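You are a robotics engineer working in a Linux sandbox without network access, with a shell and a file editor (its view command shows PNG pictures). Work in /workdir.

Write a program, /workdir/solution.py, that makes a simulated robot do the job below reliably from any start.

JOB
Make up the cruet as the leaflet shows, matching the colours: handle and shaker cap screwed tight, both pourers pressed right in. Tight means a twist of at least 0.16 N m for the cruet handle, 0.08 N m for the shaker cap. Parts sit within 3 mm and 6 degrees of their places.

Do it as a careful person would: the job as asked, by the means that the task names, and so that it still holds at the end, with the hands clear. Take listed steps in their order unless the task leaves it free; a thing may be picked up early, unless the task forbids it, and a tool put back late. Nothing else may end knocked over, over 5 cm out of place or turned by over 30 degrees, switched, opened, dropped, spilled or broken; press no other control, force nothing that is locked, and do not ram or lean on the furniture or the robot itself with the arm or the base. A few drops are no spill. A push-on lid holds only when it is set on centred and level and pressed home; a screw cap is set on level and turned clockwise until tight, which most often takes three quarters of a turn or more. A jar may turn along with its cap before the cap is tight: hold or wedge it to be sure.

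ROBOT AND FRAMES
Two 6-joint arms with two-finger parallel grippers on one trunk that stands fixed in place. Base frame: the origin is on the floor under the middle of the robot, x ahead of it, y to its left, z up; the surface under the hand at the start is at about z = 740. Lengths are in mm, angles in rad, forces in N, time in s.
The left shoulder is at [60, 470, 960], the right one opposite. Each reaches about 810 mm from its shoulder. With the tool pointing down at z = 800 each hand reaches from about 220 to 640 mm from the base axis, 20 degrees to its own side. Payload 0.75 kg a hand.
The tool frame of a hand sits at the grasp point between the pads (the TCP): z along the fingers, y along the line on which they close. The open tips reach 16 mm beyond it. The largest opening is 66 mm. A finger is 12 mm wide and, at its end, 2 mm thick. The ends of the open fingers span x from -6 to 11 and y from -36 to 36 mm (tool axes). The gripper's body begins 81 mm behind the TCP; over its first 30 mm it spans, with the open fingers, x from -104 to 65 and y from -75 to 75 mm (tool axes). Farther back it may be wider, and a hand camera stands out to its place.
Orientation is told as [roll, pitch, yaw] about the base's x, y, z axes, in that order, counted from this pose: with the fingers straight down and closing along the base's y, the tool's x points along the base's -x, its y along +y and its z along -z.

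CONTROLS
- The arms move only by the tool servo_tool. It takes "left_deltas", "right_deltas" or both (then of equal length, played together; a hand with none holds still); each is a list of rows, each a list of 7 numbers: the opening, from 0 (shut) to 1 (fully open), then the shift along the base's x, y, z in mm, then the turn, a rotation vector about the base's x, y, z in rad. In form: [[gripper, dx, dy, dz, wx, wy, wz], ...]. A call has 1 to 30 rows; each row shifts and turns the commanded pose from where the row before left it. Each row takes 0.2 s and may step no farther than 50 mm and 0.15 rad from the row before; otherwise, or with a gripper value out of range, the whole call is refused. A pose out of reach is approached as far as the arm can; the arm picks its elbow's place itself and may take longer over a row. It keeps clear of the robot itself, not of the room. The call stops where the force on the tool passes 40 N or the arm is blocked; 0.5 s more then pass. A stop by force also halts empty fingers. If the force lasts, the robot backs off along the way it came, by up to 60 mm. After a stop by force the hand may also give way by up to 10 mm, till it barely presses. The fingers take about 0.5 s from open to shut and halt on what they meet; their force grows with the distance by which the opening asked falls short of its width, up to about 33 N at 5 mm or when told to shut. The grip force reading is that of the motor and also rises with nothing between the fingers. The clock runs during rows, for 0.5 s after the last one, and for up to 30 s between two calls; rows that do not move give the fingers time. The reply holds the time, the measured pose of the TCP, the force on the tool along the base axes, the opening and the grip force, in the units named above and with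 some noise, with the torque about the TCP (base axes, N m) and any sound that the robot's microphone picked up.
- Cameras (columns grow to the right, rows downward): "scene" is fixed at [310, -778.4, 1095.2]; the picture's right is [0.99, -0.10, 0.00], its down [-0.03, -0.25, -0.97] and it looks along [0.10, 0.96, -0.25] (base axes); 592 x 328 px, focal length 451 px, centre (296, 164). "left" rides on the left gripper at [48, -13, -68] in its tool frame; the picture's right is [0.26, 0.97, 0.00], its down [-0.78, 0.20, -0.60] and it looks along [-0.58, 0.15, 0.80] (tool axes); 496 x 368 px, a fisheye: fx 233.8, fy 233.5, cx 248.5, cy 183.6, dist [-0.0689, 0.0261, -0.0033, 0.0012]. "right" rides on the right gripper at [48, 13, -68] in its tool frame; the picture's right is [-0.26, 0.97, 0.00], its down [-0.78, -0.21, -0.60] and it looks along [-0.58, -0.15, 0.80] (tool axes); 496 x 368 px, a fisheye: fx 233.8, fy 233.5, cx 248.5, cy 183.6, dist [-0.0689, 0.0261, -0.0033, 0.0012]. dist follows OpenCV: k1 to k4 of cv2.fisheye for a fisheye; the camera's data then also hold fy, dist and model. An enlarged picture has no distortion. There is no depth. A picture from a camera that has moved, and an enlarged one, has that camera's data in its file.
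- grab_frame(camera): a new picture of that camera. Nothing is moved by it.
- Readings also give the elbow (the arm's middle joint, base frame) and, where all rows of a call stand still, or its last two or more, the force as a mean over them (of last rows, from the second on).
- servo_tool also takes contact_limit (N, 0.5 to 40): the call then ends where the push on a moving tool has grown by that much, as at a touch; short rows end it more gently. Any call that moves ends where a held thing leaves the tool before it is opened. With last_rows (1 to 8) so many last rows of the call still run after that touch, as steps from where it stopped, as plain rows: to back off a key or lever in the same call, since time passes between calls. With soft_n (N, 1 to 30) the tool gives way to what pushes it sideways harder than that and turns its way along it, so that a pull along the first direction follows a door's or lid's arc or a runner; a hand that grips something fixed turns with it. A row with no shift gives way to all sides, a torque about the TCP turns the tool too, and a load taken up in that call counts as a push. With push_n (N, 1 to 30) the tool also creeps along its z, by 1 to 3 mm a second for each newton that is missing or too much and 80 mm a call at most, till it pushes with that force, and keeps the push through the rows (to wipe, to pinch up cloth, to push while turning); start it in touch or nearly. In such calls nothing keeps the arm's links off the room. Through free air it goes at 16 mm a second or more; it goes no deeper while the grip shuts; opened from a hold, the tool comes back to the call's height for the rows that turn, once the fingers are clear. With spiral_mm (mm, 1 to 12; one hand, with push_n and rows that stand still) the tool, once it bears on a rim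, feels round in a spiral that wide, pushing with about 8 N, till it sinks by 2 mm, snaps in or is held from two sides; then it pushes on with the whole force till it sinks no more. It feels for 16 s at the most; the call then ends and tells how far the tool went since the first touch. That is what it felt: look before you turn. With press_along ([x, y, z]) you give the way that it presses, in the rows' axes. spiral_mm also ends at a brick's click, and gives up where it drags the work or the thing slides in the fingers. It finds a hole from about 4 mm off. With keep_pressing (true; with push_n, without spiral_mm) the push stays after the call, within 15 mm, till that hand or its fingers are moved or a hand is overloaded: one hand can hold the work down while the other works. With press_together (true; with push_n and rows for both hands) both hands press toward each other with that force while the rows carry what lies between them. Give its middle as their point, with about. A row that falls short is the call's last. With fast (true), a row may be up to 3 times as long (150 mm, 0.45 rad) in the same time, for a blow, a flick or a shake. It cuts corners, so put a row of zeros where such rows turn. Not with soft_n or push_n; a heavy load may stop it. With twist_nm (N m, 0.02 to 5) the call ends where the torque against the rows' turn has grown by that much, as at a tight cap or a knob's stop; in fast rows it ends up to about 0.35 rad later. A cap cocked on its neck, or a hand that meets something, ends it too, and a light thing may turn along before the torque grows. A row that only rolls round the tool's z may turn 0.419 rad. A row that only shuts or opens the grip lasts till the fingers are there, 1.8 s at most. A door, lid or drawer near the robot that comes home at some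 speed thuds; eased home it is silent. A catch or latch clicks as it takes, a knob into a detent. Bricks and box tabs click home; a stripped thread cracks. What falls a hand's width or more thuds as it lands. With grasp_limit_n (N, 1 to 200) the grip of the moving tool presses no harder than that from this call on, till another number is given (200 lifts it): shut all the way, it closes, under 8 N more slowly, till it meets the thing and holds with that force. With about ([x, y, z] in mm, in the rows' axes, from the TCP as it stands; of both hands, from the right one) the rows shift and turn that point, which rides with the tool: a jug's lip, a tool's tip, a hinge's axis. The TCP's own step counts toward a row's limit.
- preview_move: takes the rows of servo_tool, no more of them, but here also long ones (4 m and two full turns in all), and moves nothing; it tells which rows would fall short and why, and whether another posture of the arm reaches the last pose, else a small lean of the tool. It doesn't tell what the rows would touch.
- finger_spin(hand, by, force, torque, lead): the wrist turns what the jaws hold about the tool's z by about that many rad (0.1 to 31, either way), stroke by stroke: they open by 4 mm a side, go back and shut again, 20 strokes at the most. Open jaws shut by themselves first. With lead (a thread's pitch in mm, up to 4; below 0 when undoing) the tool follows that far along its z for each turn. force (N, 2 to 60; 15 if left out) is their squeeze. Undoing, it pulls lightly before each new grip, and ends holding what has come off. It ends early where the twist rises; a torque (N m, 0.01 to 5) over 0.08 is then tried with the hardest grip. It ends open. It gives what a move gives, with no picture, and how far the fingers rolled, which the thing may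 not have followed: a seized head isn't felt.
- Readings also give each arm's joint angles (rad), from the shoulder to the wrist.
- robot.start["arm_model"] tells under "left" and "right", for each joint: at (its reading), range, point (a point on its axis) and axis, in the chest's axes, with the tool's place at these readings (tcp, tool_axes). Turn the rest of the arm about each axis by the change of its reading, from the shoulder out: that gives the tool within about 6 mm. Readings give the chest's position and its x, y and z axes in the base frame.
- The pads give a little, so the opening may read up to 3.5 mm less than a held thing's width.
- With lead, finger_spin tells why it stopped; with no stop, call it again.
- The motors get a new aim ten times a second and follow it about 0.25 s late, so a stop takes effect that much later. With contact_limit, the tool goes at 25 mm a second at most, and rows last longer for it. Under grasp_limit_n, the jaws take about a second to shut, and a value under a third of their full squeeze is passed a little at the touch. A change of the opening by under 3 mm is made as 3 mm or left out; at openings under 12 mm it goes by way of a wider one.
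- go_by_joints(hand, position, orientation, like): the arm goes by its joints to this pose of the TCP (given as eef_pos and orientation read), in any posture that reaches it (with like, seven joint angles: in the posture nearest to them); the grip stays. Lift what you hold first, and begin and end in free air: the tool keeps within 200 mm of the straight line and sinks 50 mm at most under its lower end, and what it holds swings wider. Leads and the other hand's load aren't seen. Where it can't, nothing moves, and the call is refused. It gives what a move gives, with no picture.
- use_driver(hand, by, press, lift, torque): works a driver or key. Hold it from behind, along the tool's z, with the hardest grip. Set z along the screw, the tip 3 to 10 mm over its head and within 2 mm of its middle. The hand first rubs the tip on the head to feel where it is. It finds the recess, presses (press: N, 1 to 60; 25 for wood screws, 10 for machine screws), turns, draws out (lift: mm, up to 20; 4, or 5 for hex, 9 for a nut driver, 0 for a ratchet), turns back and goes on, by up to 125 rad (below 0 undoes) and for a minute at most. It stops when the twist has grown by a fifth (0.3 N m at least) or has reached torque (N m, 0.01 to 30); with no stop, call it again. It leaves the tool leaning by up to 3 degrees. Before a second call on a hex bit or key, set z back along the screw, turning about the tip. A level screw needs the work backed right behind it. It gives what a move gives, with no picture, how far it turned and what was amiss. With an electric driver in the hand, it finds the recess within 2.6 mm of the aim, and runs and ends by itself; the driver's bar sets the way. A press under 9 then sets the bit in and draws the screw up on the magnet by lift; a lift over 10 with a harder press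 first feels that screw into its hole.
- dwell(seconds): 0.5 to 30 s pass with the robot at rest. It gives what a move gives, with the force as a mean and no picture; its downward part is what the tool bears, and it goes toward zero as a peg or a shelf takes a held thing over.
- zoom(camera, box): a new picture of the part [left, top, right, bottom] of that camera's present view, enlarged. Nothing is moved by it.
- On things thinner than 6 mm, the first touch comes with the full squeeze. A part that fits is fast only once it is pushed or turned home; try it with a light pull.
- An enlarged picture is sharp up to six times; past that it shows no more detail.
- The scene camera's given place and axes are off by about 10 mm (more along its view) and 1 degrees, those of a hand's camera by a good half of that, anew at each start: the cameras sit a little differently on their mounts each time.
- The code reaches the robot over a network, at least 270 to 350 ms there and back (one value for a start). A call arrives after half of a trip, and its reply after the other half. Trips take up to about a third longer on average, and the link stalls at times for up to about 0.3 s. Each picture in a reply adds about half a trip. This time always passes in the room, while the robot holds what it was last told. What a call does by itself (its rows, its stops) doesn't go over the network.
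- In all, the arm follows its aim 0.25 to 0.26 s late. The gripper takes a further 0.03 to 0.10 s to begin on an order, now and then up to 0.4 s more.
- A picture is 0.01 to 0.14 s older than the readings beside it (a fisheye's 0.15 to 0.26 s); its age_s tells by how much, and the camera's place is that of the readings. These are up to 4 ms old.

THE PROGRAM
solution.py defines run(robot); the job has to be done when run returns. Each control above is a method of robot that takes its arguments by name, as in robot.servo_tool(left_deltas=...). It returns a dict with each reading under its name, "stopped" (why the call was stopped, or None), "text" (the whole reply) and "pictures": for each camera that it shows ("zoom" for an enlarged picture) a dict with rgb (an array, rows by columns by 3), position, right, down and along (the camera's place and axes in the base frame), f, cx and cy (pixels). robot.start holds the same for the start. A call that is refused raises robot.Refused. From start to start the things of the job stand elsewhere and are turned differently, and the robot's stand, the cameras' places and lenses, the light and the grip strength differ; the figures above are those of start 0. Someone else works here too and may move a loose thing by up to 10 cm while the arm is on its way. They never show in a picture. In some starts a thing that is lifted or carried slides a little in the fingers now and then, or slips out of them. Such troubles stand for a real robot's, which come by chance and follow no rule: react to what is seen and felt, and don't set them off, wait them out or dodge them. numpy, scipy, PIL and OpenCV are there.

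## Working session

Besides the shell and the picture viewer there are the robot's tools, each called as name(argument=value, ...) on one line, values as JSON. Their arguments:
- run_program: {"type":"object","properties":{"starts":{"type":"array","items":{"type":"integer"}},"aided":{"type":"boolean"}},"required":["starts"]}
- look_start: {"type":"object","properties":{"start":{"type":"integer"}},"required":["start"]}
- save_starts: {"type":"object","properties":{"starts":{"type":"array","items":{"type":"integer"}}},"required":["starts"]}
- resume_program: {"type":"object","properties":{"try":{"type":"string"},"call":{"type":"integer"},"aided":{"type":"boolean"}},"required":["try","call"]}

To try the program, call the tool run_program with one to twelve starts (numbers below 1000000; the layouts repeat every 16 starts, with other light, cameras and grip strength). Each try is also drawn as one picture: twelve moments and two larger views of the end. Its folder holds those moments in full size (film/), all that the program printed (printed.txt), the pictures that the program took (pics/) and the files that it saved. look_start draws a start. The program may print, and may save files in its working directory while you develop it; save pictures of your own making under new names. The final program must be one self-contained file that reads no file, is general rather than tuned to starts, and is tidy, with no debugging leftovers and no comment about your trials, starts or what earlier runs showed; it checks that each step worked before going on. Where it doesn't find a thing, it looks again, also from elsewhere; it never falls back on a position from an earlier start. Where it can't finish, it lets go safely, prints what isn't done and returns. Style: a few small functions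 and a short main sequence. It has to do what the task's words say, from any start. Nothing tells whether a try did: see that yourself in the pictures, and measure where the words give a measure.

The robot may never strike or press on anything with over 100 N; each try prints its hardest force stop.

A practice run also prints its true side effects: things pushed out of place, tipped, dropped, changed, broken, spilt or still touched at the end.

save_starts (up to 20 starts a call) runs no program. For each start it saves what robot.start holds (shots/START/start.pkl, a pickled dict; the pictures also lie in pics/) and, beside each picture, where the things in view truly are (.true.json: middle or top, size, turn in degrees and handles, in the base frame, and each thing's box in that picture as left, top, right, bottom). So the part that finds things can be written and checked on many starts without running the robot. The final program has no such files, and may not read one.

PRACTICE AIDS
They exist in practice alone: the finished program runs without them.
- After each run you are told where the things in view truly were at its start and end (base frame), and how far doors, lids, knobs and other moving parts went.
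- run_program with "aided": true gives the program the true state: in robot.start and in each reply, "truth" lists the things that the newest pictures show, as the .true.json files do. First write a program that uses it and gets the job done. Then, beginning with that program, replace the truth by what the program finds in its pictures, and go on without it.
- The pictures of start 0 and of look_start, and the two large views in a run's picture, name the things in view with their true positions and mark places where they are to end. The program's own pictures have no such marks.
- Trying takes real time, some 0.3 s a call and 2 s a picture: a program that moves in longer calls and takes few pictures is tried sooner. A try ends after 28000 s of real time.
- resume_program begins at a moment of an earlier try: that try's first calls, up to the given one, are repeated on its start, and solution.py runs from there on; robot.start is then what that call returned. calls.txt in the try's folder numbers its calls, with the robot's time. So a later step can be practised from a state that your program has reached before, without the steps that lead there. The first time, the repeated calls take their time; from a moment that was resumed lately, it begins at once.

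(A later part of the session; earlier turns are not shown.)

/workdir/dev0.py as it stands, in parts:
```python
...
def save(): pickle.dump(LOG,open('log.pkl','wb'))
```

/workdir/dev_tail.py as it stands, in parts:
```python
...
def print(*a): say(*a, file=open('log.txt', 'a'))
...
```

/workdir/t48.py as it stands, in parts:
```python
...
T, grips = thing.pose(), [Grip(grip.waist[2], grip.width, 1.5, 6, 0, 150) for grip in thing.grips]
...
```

run_program(starts=[176,177,178,179,180,168,169,171,172,189,198,191])

```text
start 176: the program ran to its end; ended at 2321 s after 1176 calls; force stops 0; side effects: none; picture: runs/054_start176/film.png
truly, at the start (base frame, mm): cruet stand middle [460.0, 23.0, 756.0], turned -89.0 degrees; oil bottle middle [465.0, 197.0, 793.0], turned 21.0 degrees; vinegar bottle middle [369.0, -204.0, 793.0], turned -140.0 degrees; salt shaker middle [398.0, 200.0, 767.0], turned -84.0 degrees; pepper pot middle [473.0, -201.0, 769.0], turned -108.0 degrees; cruet handle middle [593.0, 25.0, 826.0], turned 90.0 degrees; green pourer middle [607.0, 204.0, 751.0], turned 176.0 degrees; red pourer middle [607.0, -108.0, 751.0], turned 88.0 degrees; shaker cap middle [340.0, 141.0, 747.0], turned 75.0 degrees; burner bar middle [583.0, -258.0, 775.0], turned -90.0 degrees; cruet parts block middle [593.0, 25.0, 751.0], turned -90.0 degrees; burner bar middle [583.0, -292.0, 775.0], turned -90.0 degrees; burner bar middle [583.0, -326.0, 775.0], turned -90.0 degrees; slotted block middle [583.0, -292.0, 751.0], turned -90.0 degrees
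truly, at the end (base frame, mm): cruet stand middle [446.0, 34.0, 756.0], turned -85.0 degrees; oil bottle middle [441.0, 91.0, 807.0], turned 6.0 degrees; vinegar bottle middle [450.0, -23.0, 807.0], turned 128.0 degrees; salt shaker middle [395.0, 30.0, 781.0], turned -107.0 degrees; pepper pot middle [496.0, 39.0, 783.0], turned -92.0 degrees; cruet handle middle [446.0, 34.0, 839.0], turned 105.0 degrees; green pourer middle [441.0, 91.0, 876.0], turned 59.0 degrees; red pourer middle [450.0, -23.0, 876.0], turned 171.0 degrees; shaker cap middle [395.0, 30.0, 808.0], turned -84.0 degrees; burner bar middle [583.0, -326.0, 775.0], turned -90.0 degrees; burner bar middle [583.0, -292.0, 775.0], turned -90.0 degrees; burner bar middle [583.0, -258.0, 775.0], turned -90.0 degrees
Trouble: the vinegar bottle slipped out of the fingers
Trouble: the salt shaker slipped out of the fingers
The cruet is made up.

start 177: the program ran to its end; ended at 2001 s after 1086 calls; force stops 0; side effects: none; picture: runs/054_start177/film.png
truly, at the start (base frame, mm): cruet stand middle [351.0, 85.0, 756.0], turned -97.0 degrees; oil bottle middle [481.0, 235.0, 793.0], turned 90.0 degrees; vinegar bottle middle [412.0, -128.0, 793.0], turned -18.0 degrees; salt shaker middle [402.0, 271.0, 767.0], turned -80.0 degrees; pepper pot middle [539.0, -120.0, 769.0], turned 74.0 degrees; cruet handle middle [543.0, 75.0, 826.0], turned 90.0 degrees; green pourer middle [565.0, 216.0, 751.0], turned -118.0 degrees; red pourer middle [485.0, 76.0, 751.0], turned 164.0 degrees; shaker cap middle [277.0, 248.0, 747.0], turned 85.0 degrees; burner bar middle [533.0, -208.0, 775.0], turned -90.0 degrees; cruet parts block middle [543.0, 75.0, 751.0], turned -90.0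 degrees; burner bar middle [533.0, -242.0, 775.0], turned -90.0 degrees; burner bar middle [533.0, -276.0, 775.0], turned -90.0 degrees; slotted block middle [533.0, -242.0, 751.0], turned -90.0 degrees; cruet leaflet middle [725.0, 83.0, 873.0], turned -86.0 degrees; thumb nut middle [648.0, -225.0, 747.0], turned 90.0 degrees
truly, at the end (base frame, mm): cruet stand middle [347.0, 89.0, 756.0], turned -97.0 degrees; oil bottle middle [354.0, 147.0, 807.0], turned 69.0 degrees; vinegar bottle middle [340.0, 30.0, 807.0], turned -28.0 degrees; salt shaker middle [297.0, 95.0, 781.0], turned -134.0 degrees; pepper pot middle [397.0, 83.0, 783.0], turned 176.0 degrees; cruet handle middle [347.0, 89.0, 839.0], turned -20.0 degrees; green pourer middle [354.0, 147.0, 876.0], turned 52.0 degrees; red pourer middle [340.0, 30.0, 876.0], turned -173.0 degrees; shaker cap middle [297.0, 95.0, 808.0], turned -24.0 degrees; burner bar middle [533.0, -276.0, 775.0], turned -90.0 degrees; burner bar middle [533.0, -242.0, 775.0], turned -90.0 degrees; burner frame middle [555.0, -450.0, 794.0], turned -90.0 degrees; burner bar middle [533.0, -208.0, 775.0], turned -90.0 degrees; slotted block middle [533.0, -242.0, 751.0], turned -90.0 degrees
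Trouble: the oil bottle slipped out of the fingers
The cruet is made up.

start 178: the program ran to its end; ended at 2016 s after 1063 calls; force stops 0; side effects: none; picture: runs/054_start178/film.png
truly, at the start (base frame, mm): cruet stand middle [373.0, 19.0, 756.0], turned -99.0 degrees; oil bottle middle [460.0, 195.0, 793.0], turned 83.0 degrees; vinegar bottle middle [307.0, -189.0, 793.0], turned 62.0 degrees; salt shaker middle [372.0, 241.0, 767.0], turned -154.0 degrees; pepper pot middle [382.0, -170.0, 769.0], turned 7.0 degrees; cruet handle middle [558.0, 65.0, 826.0], turned 74.0 degrees; green pourer middle [579.0, 179.0, 751.0], turned -9.0 degrees; red pourer middle [498.0, -165.0, 751.0], turned -101.0 degrees; shaker cap middle [250.0, 173.0, 747.0], turned 80.0 degrees; burner bar middle [533.0, -258.0, 775.0], turned -90.0 degrees; burner bar middle [533.0, -292.0, 775.0], turned -90.0 degrees; cruet parts block middle [558.0, 65.0, 751.0], turned -106.0 degrees; burner bar middle [533.0, -326.0, 775.0], turned -90.0 degrees; slotted block middle [533.0, -292.0, 751.0], turned -90.0 degrees; thumb nut middle [648.0, -275.0, 747.0], turned 90.0 degrees
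truly, at the end (base frame, mm): cruet stand middle [366.0, 25.0, 756.0], turned -94.0 degrees; oil bottle middle [370.0, 83.0, 807.0], turned 66.0 degrees; vinegar bottle middle [361.0, -34.0, 807.0], turned 65.0 degrees; salt shaker middle [316.0, 28.0, 781.0], turned 119.0 degrees; cruet handle middle [366.0, 25.0, 839.0], turned 4.0 degrees; green pourer middle [370.0, 83.0, 876.0], turned 36.0 degrees; red pourer middle [361.0, -34.0, 876.0], turned -84.0 degrees; shaker cap middle [316.0, 28.0, 808.0], turned 20.0 degrees; burner bar middle [533.0, -326.0, 775.0], turned -90.0 degrees; burner bar middle [533.0, -292.0, 775.0], turned -90.0 degrees; burner bar middle [533.0, -258.0, 775.0], turned -90.0 degrees; slotted block middle [533.0, -292.0, 751.0], turned -90.0 degrees; burner frame middle [555.0, -500.0, 794.0], turned -90.0 degrees
Trouble: the oil bottle slipped out of the fingers
The cruet is made up.

start 179: the program ran to its end; ended at 1228 s after 481 calls; force stops 0; side effects: none; picture: runs/054_start179/film.png
truly, at the start (base frame, mm): cruet stand middle [353.0, 10.0, 756.0], turned -84.0 degrees; oil bottle middle [408.0, 198.0, 793.0], turned 103.0 degrees; vinegar bottle middle [501.0, -148.0, 793.0], turned 77.0 degrees; salt shaker middle [329.0, 230.0, 767.0], turned 165.0 degrees; pepper pot middle [482.0, -66.0, 769.0], turned 33.0 degrees; cruet handle middle [522.0, 74.0, 826.0], turned 103.0 degrees; green pourer middle [525.0, 176.0, 751.0], turned 95.0 degrees; red pourer middle [554.0, -79.0, 751.0], turned 84.0 degrees; shaker cap middle [261.0, 159.0, 747.0], turned -176.0 degrees; cruet parts block middle [522.0, 74.0, 751.0], turned -77.0 degrees; burner bar middle [533.0, -258.0, 775.0],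 turned -90.0 degrees; burner bar middle [533.0, -292.0, 775.0], turned -90.0 degrees; slotted block middle [533.0, -292.0, 751.0], turned -90.0 degrees; burner bar middle [533.0, -326.0, 775.0], turned -90.0 degrees; cruet leaflet middle [720.0, 18.0, 873.0], turned -85.0 degrees; thumb nut middle [648.0, -275.0, 747.0], turned 90.0 degrees
truly, at the end (base frame, mm): cruet stand middle [353.0, 10.0, 756.0], turned -84.0 degrees; oil bottle middle [408.0, 198.0, 793.0], turned 103.0 degrees; vinegar bottle middle [501.0, -148.0, 793.0], turned 77.0 degrees; salt shaker middle [329.0, 230.0, 767.0], turned 165.0 degrees; pepper pot middle [482.0, -66.0, 769.0], turned 33.0 degrees; cruet handle middle [415.0, 64.0, 767.0], turned 96.0 degrees; green pourer middle [525.0, 176.0, 751.0], turned 95.0 degrees; red pourer middle [554.0, -79.0, 751.0], turned 84.0 degrees; shaker cap middle [261.0, 159.0, 747.0], turned -176.0 degrees; burner bar middle [533.0, -326.0, 775.0], turned -90.0 degrees; burner bar middle [533.0, -292.0, 775.0], turned -90.0 degrees; burner bar middle [533.0, -258.0, 775.0], turned -90.0 degrees; slotted block middle [533.0, -292.0, 751.0], turned -90.0 degrees; burner frame middle [555.0, -500.0, 794.0], turned -90.0 degrees
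Trouble: the handle slipped out of the fingers
Trouble: the handle isn't where it was
Trouble: the handle isn't where it was
Trouble: the handle isn't where it was
Trouble: no hand can bring the handle to its place
Trouble: no hand can bring the handle to its place
Trouble: no hand can bring the handle to its place
Trouble: no hand can bring the handle to its place
Not done: handle, pepper pot, oil bottle, vinegar bottle, green pourer, red pourer, salt shaker, shaker cap

start 180: the program ran to its end; ended at 2038 s after 1038 calls; force stops 0; side effects: none; picture: runs/054_start180/film.png
truly, at the start (base frame, mm): cruet stand middle [440.0, 24.0, 756.0], turned -87.0 degrees; oil bottle middle [488.0, 221.0, 793.0], turned -74.0 degrees; vinegar bottle middle [481.0, -196.0, 793.0], turned -173.0 degrees; salt shaker middle [314.0, 85.0, 767.0], turned -75.0 degrees; pepper pot middle [395.0, -189.0, 769.0], turned -67.0 degrees; cruet handle middle [542.0, 76.0, 753.0], turned -87.0 degrees; green pourer middle [613.0, 145.0, 751.0], turned -145.0 degrees; red pourer middle [622.0, -95.0, 751.0], turned -82.0 degrees; shaker cap middle [332.0, 187.0, 747.0], turned 107.0 degrees; burner bar middle [583.0, -258.0, 775.0], turned -90.0 degrees; burner bar middle [583.0, -292.0, 775.0], turned -90.0 degrees; burner bar middle [583.0, -326.0, 775.0], turned -90.0 degrees; slotted block middle [583.0, -292.0, 751.0], turned -90.0 degrees; cruet parts block middle [599.0, 1.0, 751.0], turned -91.0 degrees; thumb nut middle [698.0, -275.0, 747.0], turned 90.0 degrees; thumb nut middle [698.0, -335.0, 747.0], turned 90.0 degrees
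truly, at the end (base frame, mm): cruet stand middle [422.0, 47.0, 756.0], turned -82.0 degrees; oil bottle middle [413.0, 105.0, 807.0], turned -86.0 degrees; vinegar bottle middle [429.0, -10.0, 807.0], turned 133.0 degrees; salt shaker middle [372.0, 40.0, 781.0], turned -16.0 degrees; pepper pot middle [473.0, 54.0, 783.0], turned -80.0 degrees; cruet handle middle [422.0, 47.0, 839.0], turned -173.0 degrees; green pourer middle [413.0, 105.0, 877.0], turned 37.0 degrees; red pourer middle [429.0, -11.0, 876.0], turned 171.0 degrees; shaker cap middle [372.0, 40.0, 808.0], turned -53.0 degrees; burner bar middle [583.0, -326.0, 775.0], turned -90.0 degrees; burner bar middle [583.0, -292.0, 775.0], turned -90.0 degrees; burner bar middle [583.0, -258.0, 775.0], turned -90.0 degrees; slotted block middle [583.0, -292.0, 751.0], turned -90.0 degrees
Trouble: the salt shaker isn't where it was
The cruet is made up.

start 168: the program ran to its end; ended at 1879 s after 1017 calls; force stops 0; side effects: none; picture: runs/054_start168/film.png
truly, at the start (base frame, mm): cruet stand middle [457.0, 21.0, 756.0], turned -89.0 degrees; oil bottle middle [571.0, 222.0, 793.0], turned 94.0 degrees; vinegar bottle middle [511.0, -160.0, 793.0], turned 31.0 degrees; salt shaker middle [325.0, 50.0, 767.0], turned -113.0 degrees; pepper pot middle [316.0, -73.0, 769.0], turned -155.0 degrees; cruet handle middle [595.0, 27.0, 826.0], turned 91.0 degrees; green pourer middle [593.0, 87.0, 779.0], turned -89.0 degrees; red pourer middle [596.0, -33.0, 779.0], turned -89.0 degrees; shaker cap middle [343.0, 164.0, 747.0], turned 170.0 degrees; cruet parts block middle [595.0, 27.0, 751.0], turned -89.0 degrees; burner bar middle [583.0, -258.0, 775.0], turned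 -90.0 degrees; burner bar middle [583.0, -292.0, 775.0], turned -90.0 degrees; burner bar middle [583.0, -326.0, 775.0], turned -90.0 degrees; slotted block middle [583.0, -292.0, 751.0], turned -90.0 degrees
truly, at the end (base frame, mm): cruet stand middle [452.0, 28.0, 756.0], turned -85.0 degrees; oil bottle middle [446.0, 86.0, 807.0], turned 66.0 degrees; vinegar bottle middle [458.0, -30.0, 807.0], turned 8.0 degrees; salt shaker middle [402.0, 23.0, 781.0], turned 10.0 degrees; pepper pot middle [502.0, 32.0, 783.0], turned -141.0 degrees; cruet handle middle [452.0, 28.0, 839.0], turned 50.0 degrees; green pourer middle [446.0, 86.0, 876.0], turned -150.0 degrees; red pourer middle [458.0, -30.0, 876.0], turned -42.0 degrees; shaker cap middle [402.0, 23.0, 808.0], turned 59.0 degrees; burner bar middle [583.0, -326.0, 775.0], turned -90.0 degrees; burner bar middle [583.0, -292.0, 775.0], turned -90.0 degrees; burner bar middle [583.0, -258.0, 775.0], turned -90.0 degrees; slotted block middle [583.0, -292.0, 751.0], turned -90.0 degrees
The cruet is made up.

start 169: the program ran to its end; ended at 1810 s after 973 calls; force stops 0; side effects: none; picture: runs/054_start169/film.png
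truly, at the start (base frame, mm): cruet stand middle [384.0, -18.0, 756.0], turned -91.0 degrees; oil bottle middle [527.0, 145.0, 793.0], turned -176.0 degrees; vinegar bottle middle [423.0, -179.0, 793.0], turned 30.0 degrees; salt shaker middle [415.0, 164.0, 767.0], turned -164.0 degrees; pepper pot middle [347.0, -271.0, 769.0], turned 121.0 degrees; cruet handle middle [554.0, -15.0, 826.0], turned 87.0 degrees; green pourer middle [496.0, 49.0, 751.0], turned -22.0 degrees; red pourer middle [508.0, -207.0, 751.0], turned 141.0 degrees; shaker cap middle [246.0, 192.0, 747.0], turned 10.0 degrees; burner bar middle [533.0, -308.0, 775.0], turned -90.0 degrees; burner bar middle [533.0, -342.0, 775.0], turned -90.0 degrees; cruet parts block middle [554.0, -15.0, 751.0], turned -93.0 degrees; burner bar middle [533.0, -376.0, 775.0], turned -90.0 degrees; slotted block middle [533.0, -342.0, 751.0], turned -90.0 degrees
truly, at the end (base frame, mm): cruet stand middle [380.0, -28.0, 756.0], turned -93.0 degrees; oil bottle middle [383.0, 30.0, 807.0], turned 154.0 degrees; vinegar bottle middle [378.0, -86.0, 807.0], turned 47.0 degrees; salt shaker middle [329.0, -25.0, 781.0], turned -75.0 degrees; pepper pot middle [431.0, -30.0, 783.0], turned 43.0 degrees; cruet handle middle [380.0, -28.0, 839.0], turned 143.0 degrees; green pourer middle [383.0, 30.0, 876.0], turned 163.0 degrees; red pourer middle [378.0, -86.0, 876.0], turned -59.0 degrees; shaker cap middle [329.0, -25.0, 808.0], turned 141.0 degrees; burner bar middle [533.0, -376.0, 775.0], turned -90.0 degrees; burner bar middle [533.0, -342.0, 775.0], turned -90.0 degrees; burner bar middle [533.0, -308.0, 775.0], turned -90.0 degrees; slotted block middle [533.0, -342.0, 751.0], turned -90.0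 degrees
Trouble: the pepper pot isn't where it was
The cruet is made up.

start 171: the program ran to its end; ended at 1862 s after 967 calls; force stops 0; side effects: none; picture: runs/054_start171/film.png
truly, at the start (base frame, mm): cruet stand middle [388.0, 79.0, 756.0], turned -102.0 degrees; oil bottle middle [437.0, 235.0, 793.0], turned -162.0 degrees; vinegar bottle middle [404.0, -212.0, 793.0], turned -38.0 degrees; salt shaker middle [251.0, 166.0, 767.0], turned 6.0 degrees; pepper pot middle [361.0, -71.0, 769.0], turned 76.0 degrees; cruet handle middle [563.0, 54.0, 826.0], turned 81.0 degrees; green pourer middle [572.0, 114.0, 779.0], turned -99.0 degrees; red pourer middle [548.0, -106.0, 751.0], turned 13.0 degrees; shaker cap middle [272.0, 244.0, 747.0], turned 71.0 degrees; burner bar middle [533.0, -208.0, 775.0], turned -90.0 degrees; burner bar middle [533.0, -242.0, 775.0], turned -90.0 degrees; burner bar middle [533.0, -276.0, 775.0], turned -90.0 degrees; slotted block middle [533.0, -242.0, 751.0], turned -90.0 degrees; cruet parts block middle [563.0, 54.0, 751.0], turned -99.0 degrees; cruet leaflet middle [714.0, 17.0, 873.0], turned -90.0 degrees; thumb nut middle [648.0, -225.0, 747.0], turned 90.0 degrees
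truly, at the end (base frame, mm): cruet stand middle [381.0, 84.0, 756.0], turned -105.0 degrees; oil bottle middle [394.0, 140.0, 807.0], turned -171.0 degrees; vinegar bottle middle [367.0, 27.0, 807.0], turned -109.0 degrees; salt shaker middle [333.0, 96.0, 781.0], turned 136.0 degrees; pepper pot middle [430.0, 71.0, 783.0], turned 53.0 degrees; cruet handle middle [381.0, 84.0, 839.0], turned -7.0 degrees; green pourer middle [394.0, 140.0, 876.0], turned 163.0 degrees; red pourer middle [367.0, 27.0, 876.0], turned 169.0 degrees; shaker cap middle [333.0, 96.0, 808.0], turned -26.0 degrees; burner bar middle [533.0, -276.0, 775.0], turned -90.0 degrees; burner bar middle [533.0, -242.0, 775.0], turned -90.0 degrees; burner frame middle [555.0, -450.0, 794.0], turned -90.0 degrees; burner bar middle [533.0, -208.0, 775.0], turned -90.0 degrees; slotted block middle [533.0, -242.0, 751.0], turned -90.0 degrees
The cruet is made up.

start 172: the program ran to its end; ended at 2402 s after 1162 calls; force stops 0; side effects: none; picture: runs/054_start172/film.png
truly, at the start (base frame, mm): cruet stand middle [367.0, 4.0, 756.0], turned 1.0 degrees; oil bottle middle [567.0, 143.0, 793.0], turned -3.0 degrees; vinegar bottle middle [416.0, -243.0, 793.0], turned 3.0 degrees; salt shaker middle [470.0, 128.0, 767.0], turned -90.0 degrees; pepper pot middle [332.0, -169.0, 769.0], turned 45.0 degrees; cruet handle middle [579.0, -60.0, 826.0], turned 77.0 degrees; green pourer middle [546.0, 70.0, 751.0], turned 68.0 degrees; red pourer middle [401.0, -129.0, 751.0], turned -144.0 degrees; shaker cap middle [261.0, 173.0, 747.0], turned 105.0 degrees; burner bar middle [533.0, -308.0, 775.0], turned -90.0 degrees; burner bar middle [533.0, -342.0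, 775.0], turned -90.0 degrees; slotted block middle [533.0, -342.0, 751.0], turned -90.0 degrees; burner bar middle [533.0, -376.0, 775.0], turned -90.0 degrees; cruet parts block middle [579.0, -60.0, 751.0], turned -103.0 degrees; thumb nut middle [648.0, -325.0, 747.0], turned 90.0 degrees; cruet leaflet middle [747.0, -69.0, 873.0], turned -92.0 degrees
truly, at the end (base frame, mm): cruet stand middle [355.0, -15.0, 756.0], turned 0.0 degrees; oil bottle middle [297.0, -14.0, 807.0], turned 14.0 degrees; vinegar bottle middle [413.0, -14.0, 807.0], turned 105.0 degrees; salt shaker middle [356.0, -64.0, 781.0], turned 6.0 degrees; pepper pot middle [356.0, 36.0, 783.0], turned 81.0 degrees; cruet handle middle [355.0, -15.0, 839.0], turned 123.0 degrees; green pourer middle [297.0, -14.0, 876.0], turned 62.0 degrees; red pourer middle [413.0, -14.0, 876.0], turned -90.0 degrees; shaker cap middle [356.0, -64.0, 808.0], turned 16.0 degrees; burner bar middle [533.0, -376.0, 775.0], turned -90.0 degrees; burner bar middle [533.0, -342.0, 775.0], turned -90.0 degrees; burner bar middle [533.0, -308.0, 775.0], turned -90.0 degrees; slotted block middle [533.0, -342.0, 751.0], turned -90.0 degrees; burner frame middle [555.0, -550.0, 794.0], turned -90.0 degrees
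Trouble: the hand met something
The cruet is made up.

start 189: the program ran to its end; ended at 1966 s after 999 calls; force stops 0; side effects: none; picture: runs/054_start189/film.png
truly, at the start (base frame, mm): cruet stand middle [366.0, 126.0, 756.0], turned -91.0 degrees; oil bottle middle [466.0, 308.0, 793.0], turned -8.0 degrees; vinegar bottle middle [527.0, -76.0, 793.0], turned 149.0 degrees; salt shaker middle [338.0, 269.0, 767.0], turned 41.0 degrees; pepper pot middle [415.0, -62.0, 769.0], turned -10.0 degrees; cruet handle middle [526.0, 115.0, 826.0], turned 88.0 degrees; green pourer middle [570.0, 269.0, 751.0], turned 31.0 degrees; red pourer middle [524.0, 55.0, 779.0], turned -92.0 degrees; shaker cap middle [245.0, 254.0, 747.0], turned 109.0 degrees; burner bar middle [533.0, -158.0, 775.0], turned -90.0 degrees; burner bar middle [533.0, -192.0, 775.0], turned -90.0 degrees; cruet parts block middle [526.0, 115.0, 751.0], turned -92.0 degrees; burner bar middle [533.0, -226.0, 775.0], turned -90.0 degrees; slotted block middle [533.0, -192.0, 751.0], turned -90.0 degrees
truly, at the end (base frame, mm): cruet stand middle [363.0, 124.0, 756.0], turned -92.0 degrees; oil bottle middle [364.0, 183.0, 807.0], turned -25.0 degrees; vinegar bottle middle [361.0, 66.0, 807.0], turned 168.0 degrees; salt shaker middle [313.0, 125.0, 781.0], turned 19.0 degrees; pepper pot middle [413.0, 122.0, 783.0], turned -61.0 degrees; cruet handle middle [363.0, 124.0, 839.0], turned -21.0 degrees; green pourer middle [364.0, 183.0, 876.0], turned 58.0 degrees; red pourer middle [361.0, 66.0, 876.0], turned -26.0 degrees; shaker cap middle [313.0, 125.0, 808.0], turned 104.0 degrees; burner frame middle [555.0, -400.0, 794.0], turned -90.0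 degrees; burner bar middle [533.0, -226.0, 775.0], turned -90.0 degrees; burner bar middle [533.0, -192.0, 775.0], turned -90.0 degrees; burner bar middle [533.0, -574.0, 775.0], turned -90.0 degrees
Trouble: the hand met something
Trouble: the salt shaker isn't where it was
The cruet is made up.

start 198: the program ran to its end; ended at 2007 s after 1093 calls; force stops 0; side effects: none; picture: runs/054_start198/film.png
truly, at the start (base frame, mm): cruet stand middle [448.0, 75.0, 756.0], turned -90.0 degrees; oil bottle middle [490.0, 249.0, 793.0], turned -106.0 degrees; vinegar bottle middle [497.0, -157.0, 793.0], turned -104.0 degrees; salt shaker middle [396.0, 248.0, 767.0], turned 116.0 degrees; pepper pot middle [294.0, -75.0, 769.0], turned -142.0 degrees; cruet handle middle [593.0, 75.0, 826.0], turned 90.0 degrees; green pourer middle [615.0, 206.0, 751.0], turned -133.0 degrees; red pourer middle [559.0, 0.0, 751.0], turned 21.0 degrees; shaker cap middle [285.0, 97.0, 747.0], turned 95.0 degrees; burner bar middle [583.0, -208.0, 775.0], turned -90.0 degrees; burner bar middle [583.0, -242.0, 775.0], turned -90.0 degrees; burner bar middle [583.0, -276.0, 775.0], turned -90.0 degrees; slotted block middle [583.0, -242.0, 751.0], turned -90.0 degrees; cruet parts block middle [593.0, 75.0, 751.0], turned -90.0 degrees
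truly, at the end (base frame, mm): cruet stand middle [439.0, 80.0, 756.0], turned -88.0 degrees; oil bottle middle [438.0, 137.0, 807.0], turned -120.0 degrees; vinegar bottle middle [441.0, 22.0, 807.0], turned -162.0 degrees; salt shaker middle [389.0, 80.0, 781.0], turned 154.0 degrees; pepper pot middle [490.0, 81.0, 783.0], turned -83.0 degrees; cruet handle middle [439.0, 80.0, 839.0], turned 41.0 degrees; green pourer middle [438.0, 138.0, 876.0], turned 34.0 degrees; red pourer middle [441.0, 22.0, 876.0], turned 144.0 degrees; shaker cap middle [389.0, 80.0, 808.0], turned 100.0 degrees; burner bar middle [583.0, -276.0, 775.0], turned -90.0 degrees; burner bar middle [583.0, -242.0, 775.0], turned -90.0 degrees; burner frame middle [605.0, -450.0, 794.0], turned -90.0 degrees
Trouble: the pepper pot isn't where it was
The cruet is made up.

start 191: the program ran to its end; ended at 2559 s after 1311 calls; force stops 0; side effects: none; picture: runs/054_start191/film.png
truly, at the start (base frame, mm): cruet stand middle [442.0, 29.0, 756.0], turned -83.0 degrees; oil bottle middle [589.0, 192.0, 793.0], turned -89.0 degrees; vinegar bottle middle [524.0, -178.0, 793.0], turned 1.0 degrees; salt shaker middle [405.0, 178.0, 767.0], turned 177.0 degrees; pepper pot middle [406.0, -181.0, 769.0], turned -30.0 degrees; cruet handle middle [593.0, 22.0, 826.0], turned 96.0 degrees; green pourer middle [509.0, 185.0, 751.0], turned -84.0 degrees; red pourer middle [610.0, -74.0, 751.0], turned -105.0 degrees; shaker cap middle [291.0, 89.0, 747.0], turned 103.0 degrees; cruet parts block middle [593.0, 22.0, 751.0], turned -84.0 degrees; burner bar middle [583.0, -258.0, 775.0], turned -90.0 degrees; burner bar middle [583.0, -292.0, 775.0], turned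 -90.0 degrees; burner bar middle [583.0, -326.0, 775.0], turned -90.0 degrees; slotted block middle [583.0, -292.0, 751.0], turned -90.0 degrees
truly, at the end (base frame, mm): cruet stand middle [427.0, 13.0, 756.0], turned -87.0 degrees; oil bottle middle [424.0, 70.0, 807.0], turned -147.0 degrees; vinegar bottle middle [431.0, -46.0, 807.0], turned 15.0 degrees; salt shaker middle [377.0, 9.0, 781.0], turned -138.0 degrees; pepper pot middle [476.0, 15.0, 783.0], turned -60.0 degrees; cruet handle middle [427.0, 13.0, 839.0], turned 49.0 degrees; green pourer middle [424.0, 70.0, 876.0], turned 67.0 degrees; red pourer middle [431.0, -46.0, 876.0], turned -95.0 degrees; shaker cap middle [377.0, 9.0, 808.0], turned 163.0 degrees; burner bar middle [583.0, -326.0, 775.0], turned -90.0 degrees; burner bar middle [583.0, -292.0, 775.0], turned -90.0 degrees; burner bar middle [583.0, -258.0, 775.0], turned -90.0 degrees
Trouble: the shaker cap isn't where it was
Trouble: the shaker cap doesn't go down
Trouble: the shaker cap isn't where it was
The cruet is made up.
```

```bash
cd /workdir; cat runs/054_start179/printed.txt | head -40; ls runs/054_start179 runs/054_start179/film; ls runs/054_start179/pics | wc -l
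```

```text
Trouble: the handle slipped out of the fingers
Trouble: the handle isn't where it was
Trouble: the handle isn't where it was
Trouble: the handle isn't where it was
Trouble: no hand can bring the handle to its place
Trouble: no hand can bring the handle to its place
Trouble: no hand can bring the handle to its place
Trouble: no hand can bring the handle to its place
Not done: handle, pepper pot, oil bottle, vinegar bottle, green pourer, red pourer, salt shaker, shaker cap
runs/054_start179:
calls.txt
film
film.png
pics
printed.txt
solution.py

runs/054_start179/film:
00_0s.png
01_41s.png
02_65s.png
03_132s.png
04_190s.png
05_286s.png
06_378s.png
07_534s.png
08_742s.png
09_981s.png
10_1089s.png
11_1228s.png
340
```

View /workdir/runs/054_start179/film.png

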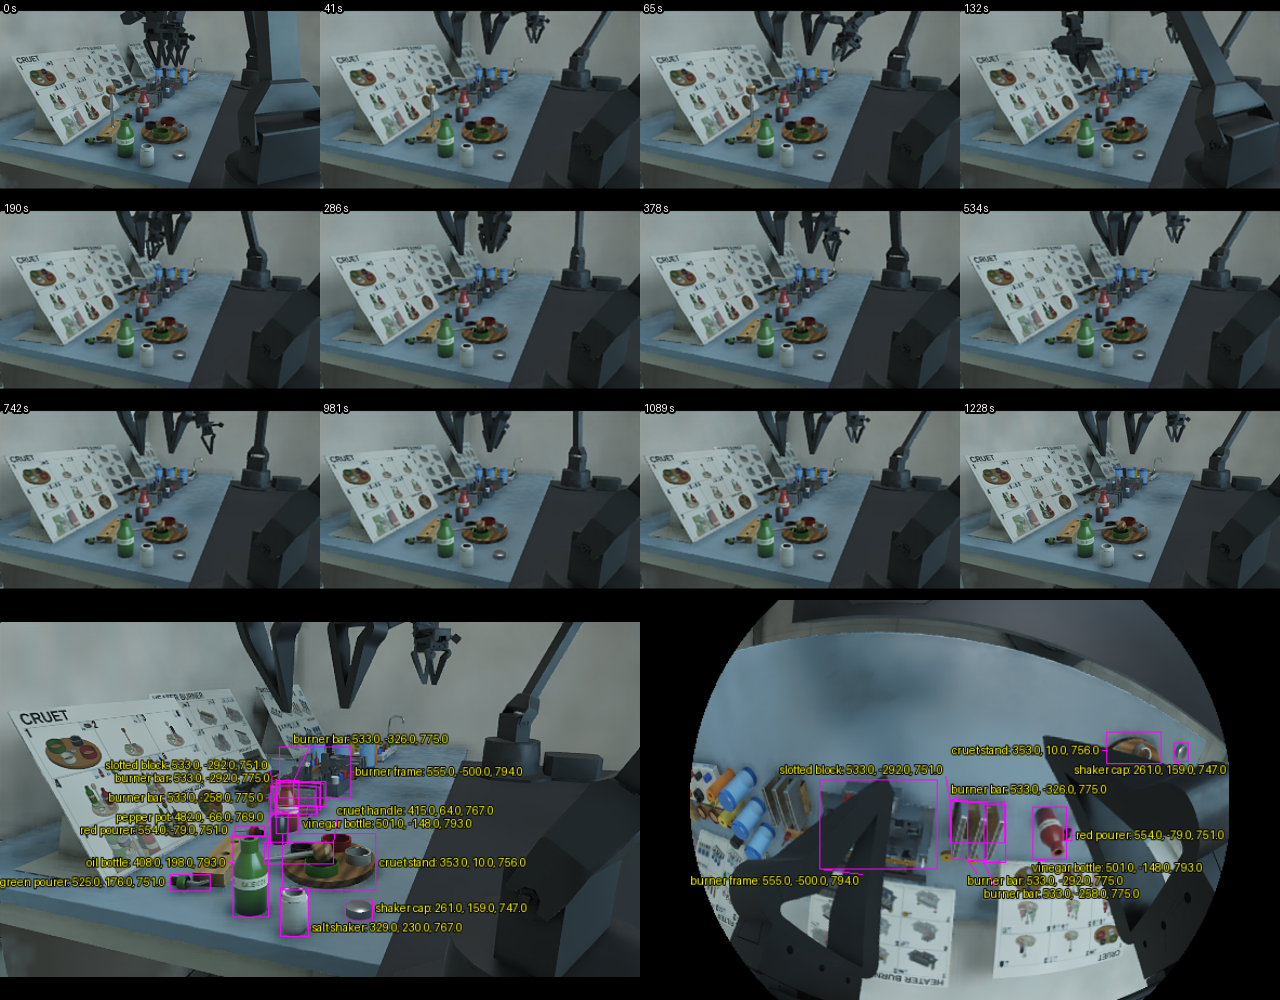

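View /workdir/runs/054_start178/film.png

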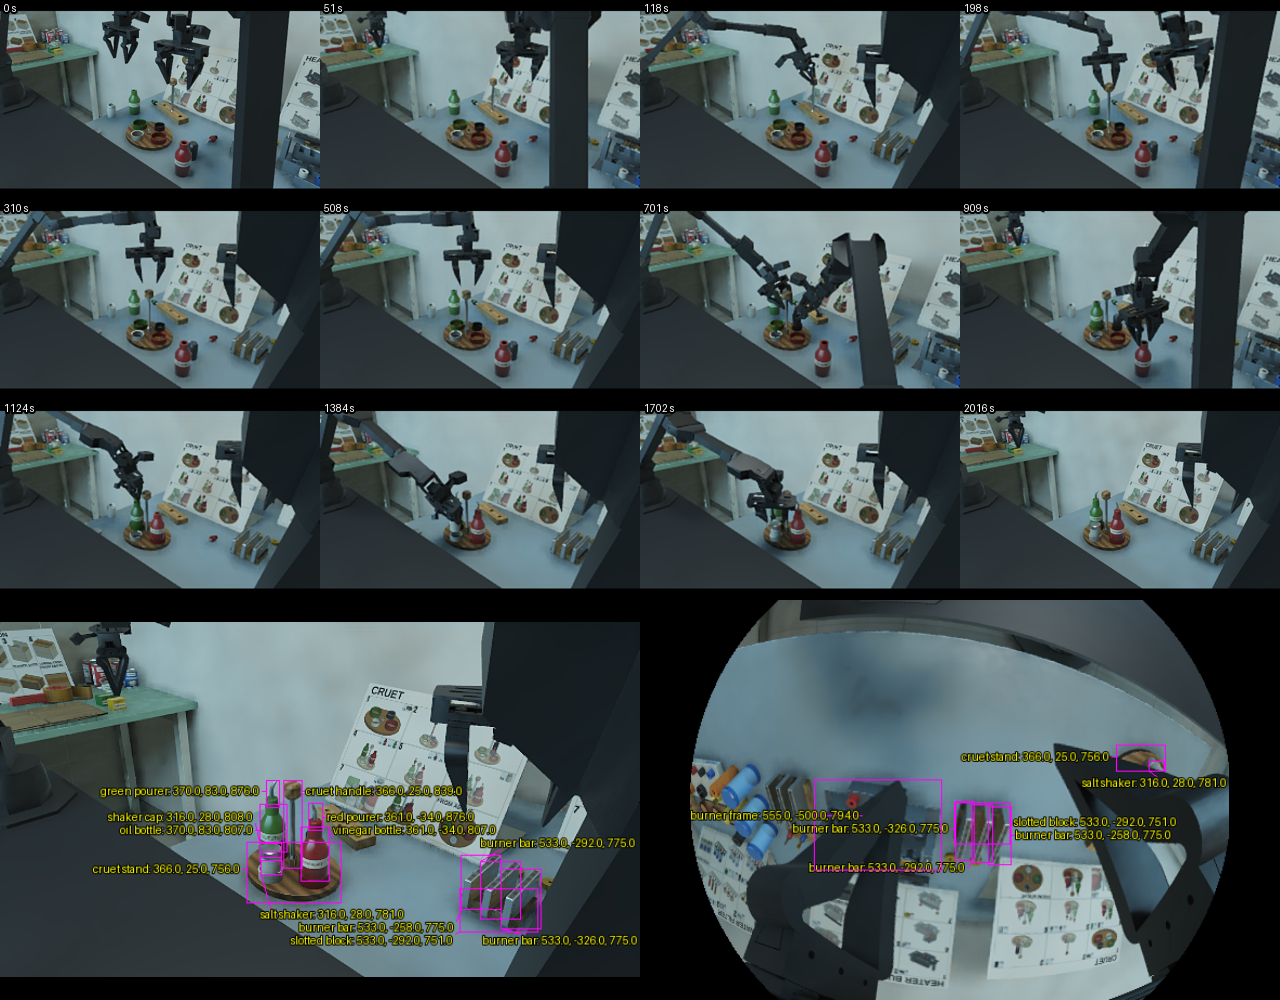

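```bash
cd /workdir; ls runs/054_start178/pics/*.png | tail -12; cmp solution.py runs/054_start178/solution.py && echo same
python3 - <<'E'
import glob
from PIL import Image
fs=sorted(glob.glob('runs/054_start178/pics/*.png'), key=lambda f:int(f.split('/')[-1].split('_')[0]))
fs=[f for f in fs if 'scene' not in f][-12:]
W=Image.new('RGB',(496*4,368*3))
for i,f in enumerate(fs): W.paste(Image.open(f).convert('RGB').resize((496,368)),(496*(i%4),368*(i//4)))
W.save('v/end178.png'); print(fs)
import numpy as np
E={176:((446,34),-85,(441,91),(450,-23),(395,30),(496,39)),177:((347,89),-97,(354,147),(340,30),(297,95),(397,83)),
178:((366,25),-94,(370,83),(361,-34),(316,28),None),180:((422,47),-82,(413,105),(429,-10),(372,40),(473,54)),
168:((452,28),-85,(446,86),(458,-30),(402,23),(502,32)),169:((380,-28),-93,(383,30),(378,-86),(329,-25),(431,-30)),
171:((381,84),-105,(394,140),(367,27),(333,96),(430,71)),172:((355,-15),0,(297,-14),(413,-14),(356,-64),(356,36)),
189:((363,124),-92,(364,183),(361,66),(313,125),(413,122)),198:((439,80),-88,(438,137),(441,22),(389,80),(490,81)),
191:((427,13),-87,(424,70),(431,-46),(377,9),(476,15))}
for s,(c,a,*ps) in E.items():
    a=np.radians(a);R=np.array([[np.cos(a),-np.sin(a)],[np.sin(a),np.cos(a)]])
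    print(s,[None if p is None else round(float(np.linalg.norm(R.T@(np.array(p)-c)-q)),1) for p,q in zip(ps,[(-58,0),(58,0),(0,-50),(0,50)])])
E
```

```text
runs/054_start178/pics/907_left.png
runs/054_start178/pics/909_left.png
runs/054_start178/pics/924_left.png
runs/054_start178/pics/926_left.png
runs/054_start178/pics/940_left.png
runs/054_start178/pics/942_left.png
runs/054_start178/pics/958_left.png
runs/054_start178/pics/960_left.png
runs/054_start178/pics/975_left.png
runs/054_start178/pics/977_left.png
runs/054_start178/pics/992_left.png
runs/054_start178/pics/994_left.png
same
['runs/054_start178/pics/1101_left.png', 'runs/054_start178/pics/1103_left.png', 'runs/054_start178/pics/1105_left.png', 'runs/054_start178/pics/1108_left.png', 'runs/054_start178/pics/1110_left.png', 'runs/054_start178/pics/1112_left.png', 'runs/054_start178/pics/1117_right.png', 'runs/054_start178/pics/1119_right.png', 'runs/054_start178/pics/1121_right.png', 'runs/054_start178/pics/1124_right.png', 'runs/054_start178/pics/1126_right.png', 'runs/054_start178/pics/1128_right.png']
176 [0.8, 1.3, 1.2, 0.7]
177 [0.4, 1.4, 0.4, 0.4]
178 [0.1, 1.5, 0.5, None]
180 [1.1, 1.2, 0.5, 1.5]
168 [1.0, 1.0, 0.7, 0.4]
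169 [0.1, 1.0, 1.1, 1.2]
171 [2.0, 1.4, 1.0, 0.7]
172 [1.0, 1.0, 1.4, 1.4]
189 [1.5, 0.0, 0.7, 0.3]
198 [1.4, 0.0, 1.7, 1.3]
191 [0.9, 1.4, 1.4, 1.1]
```

View /workdir/v/end178.png

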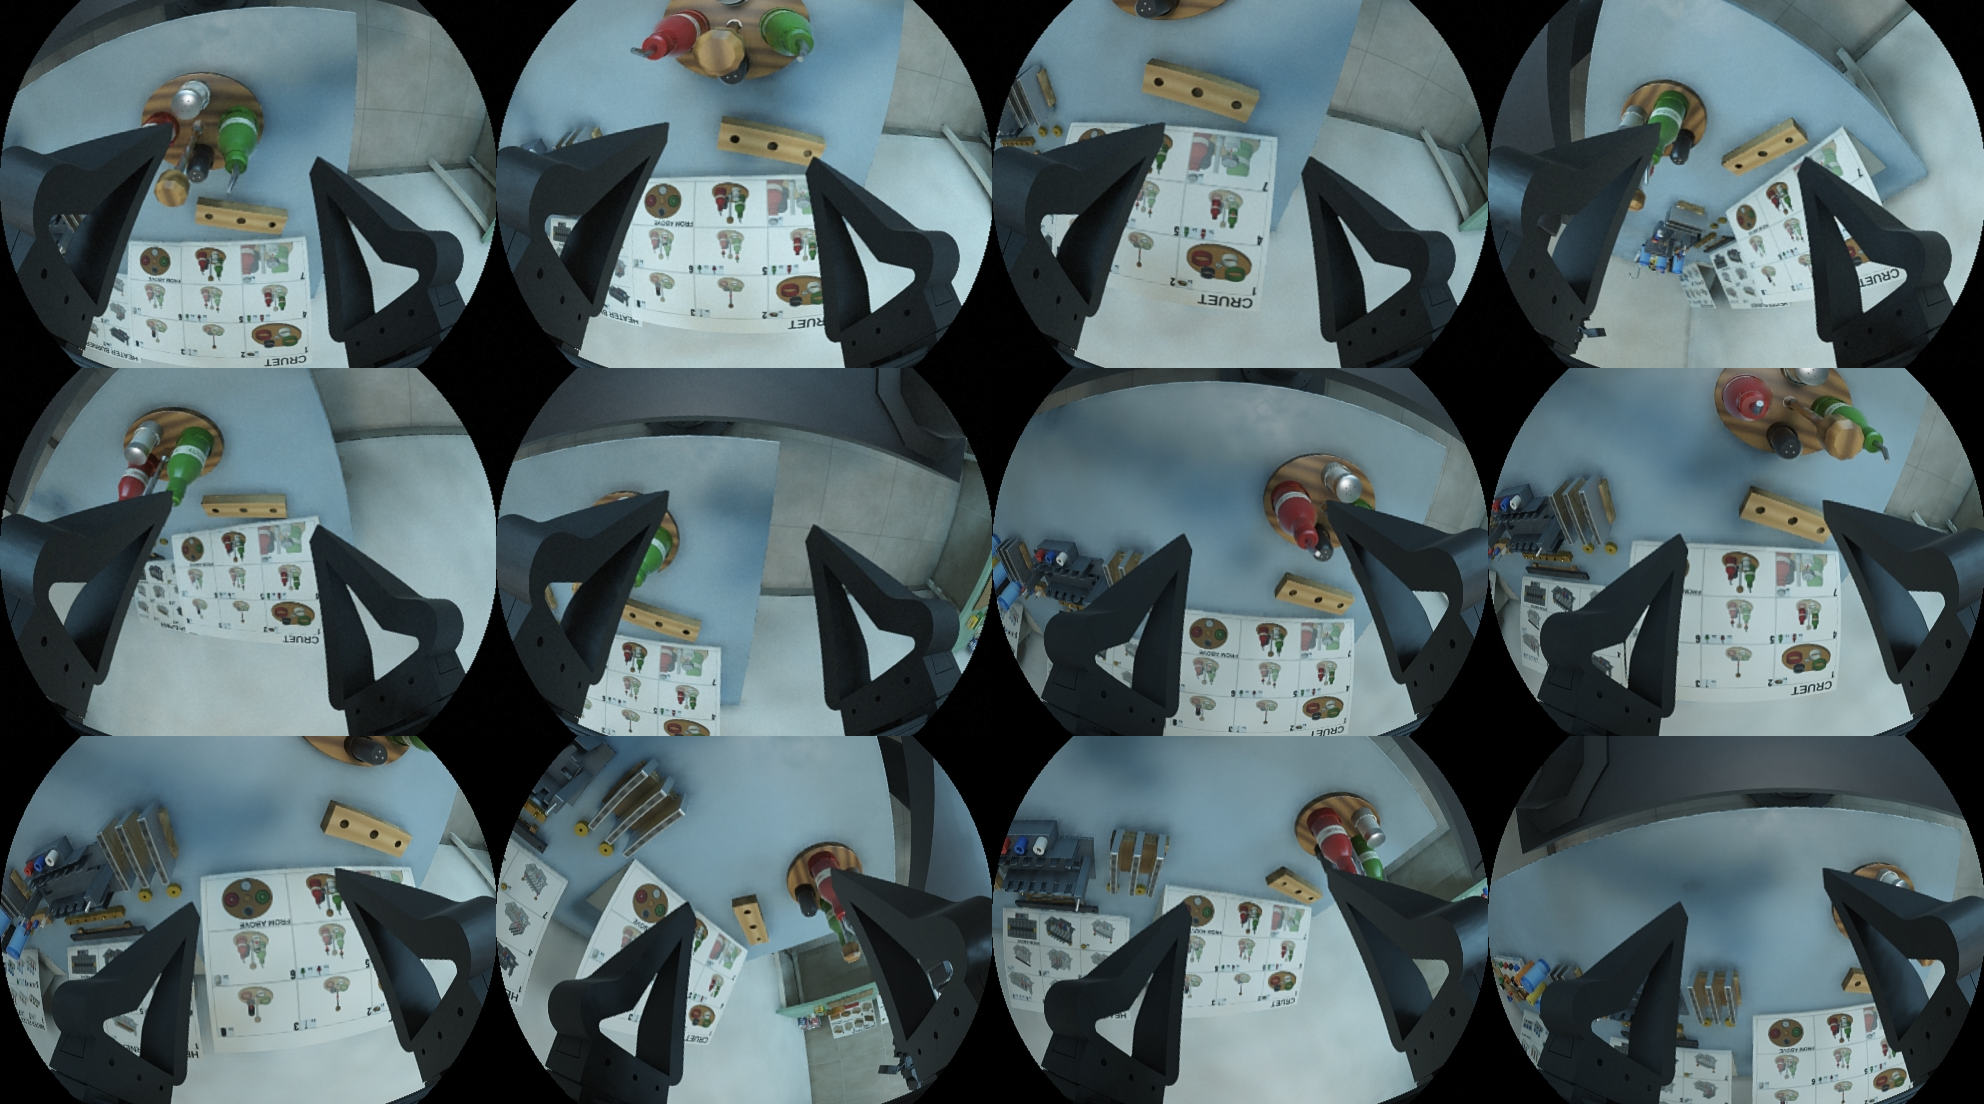

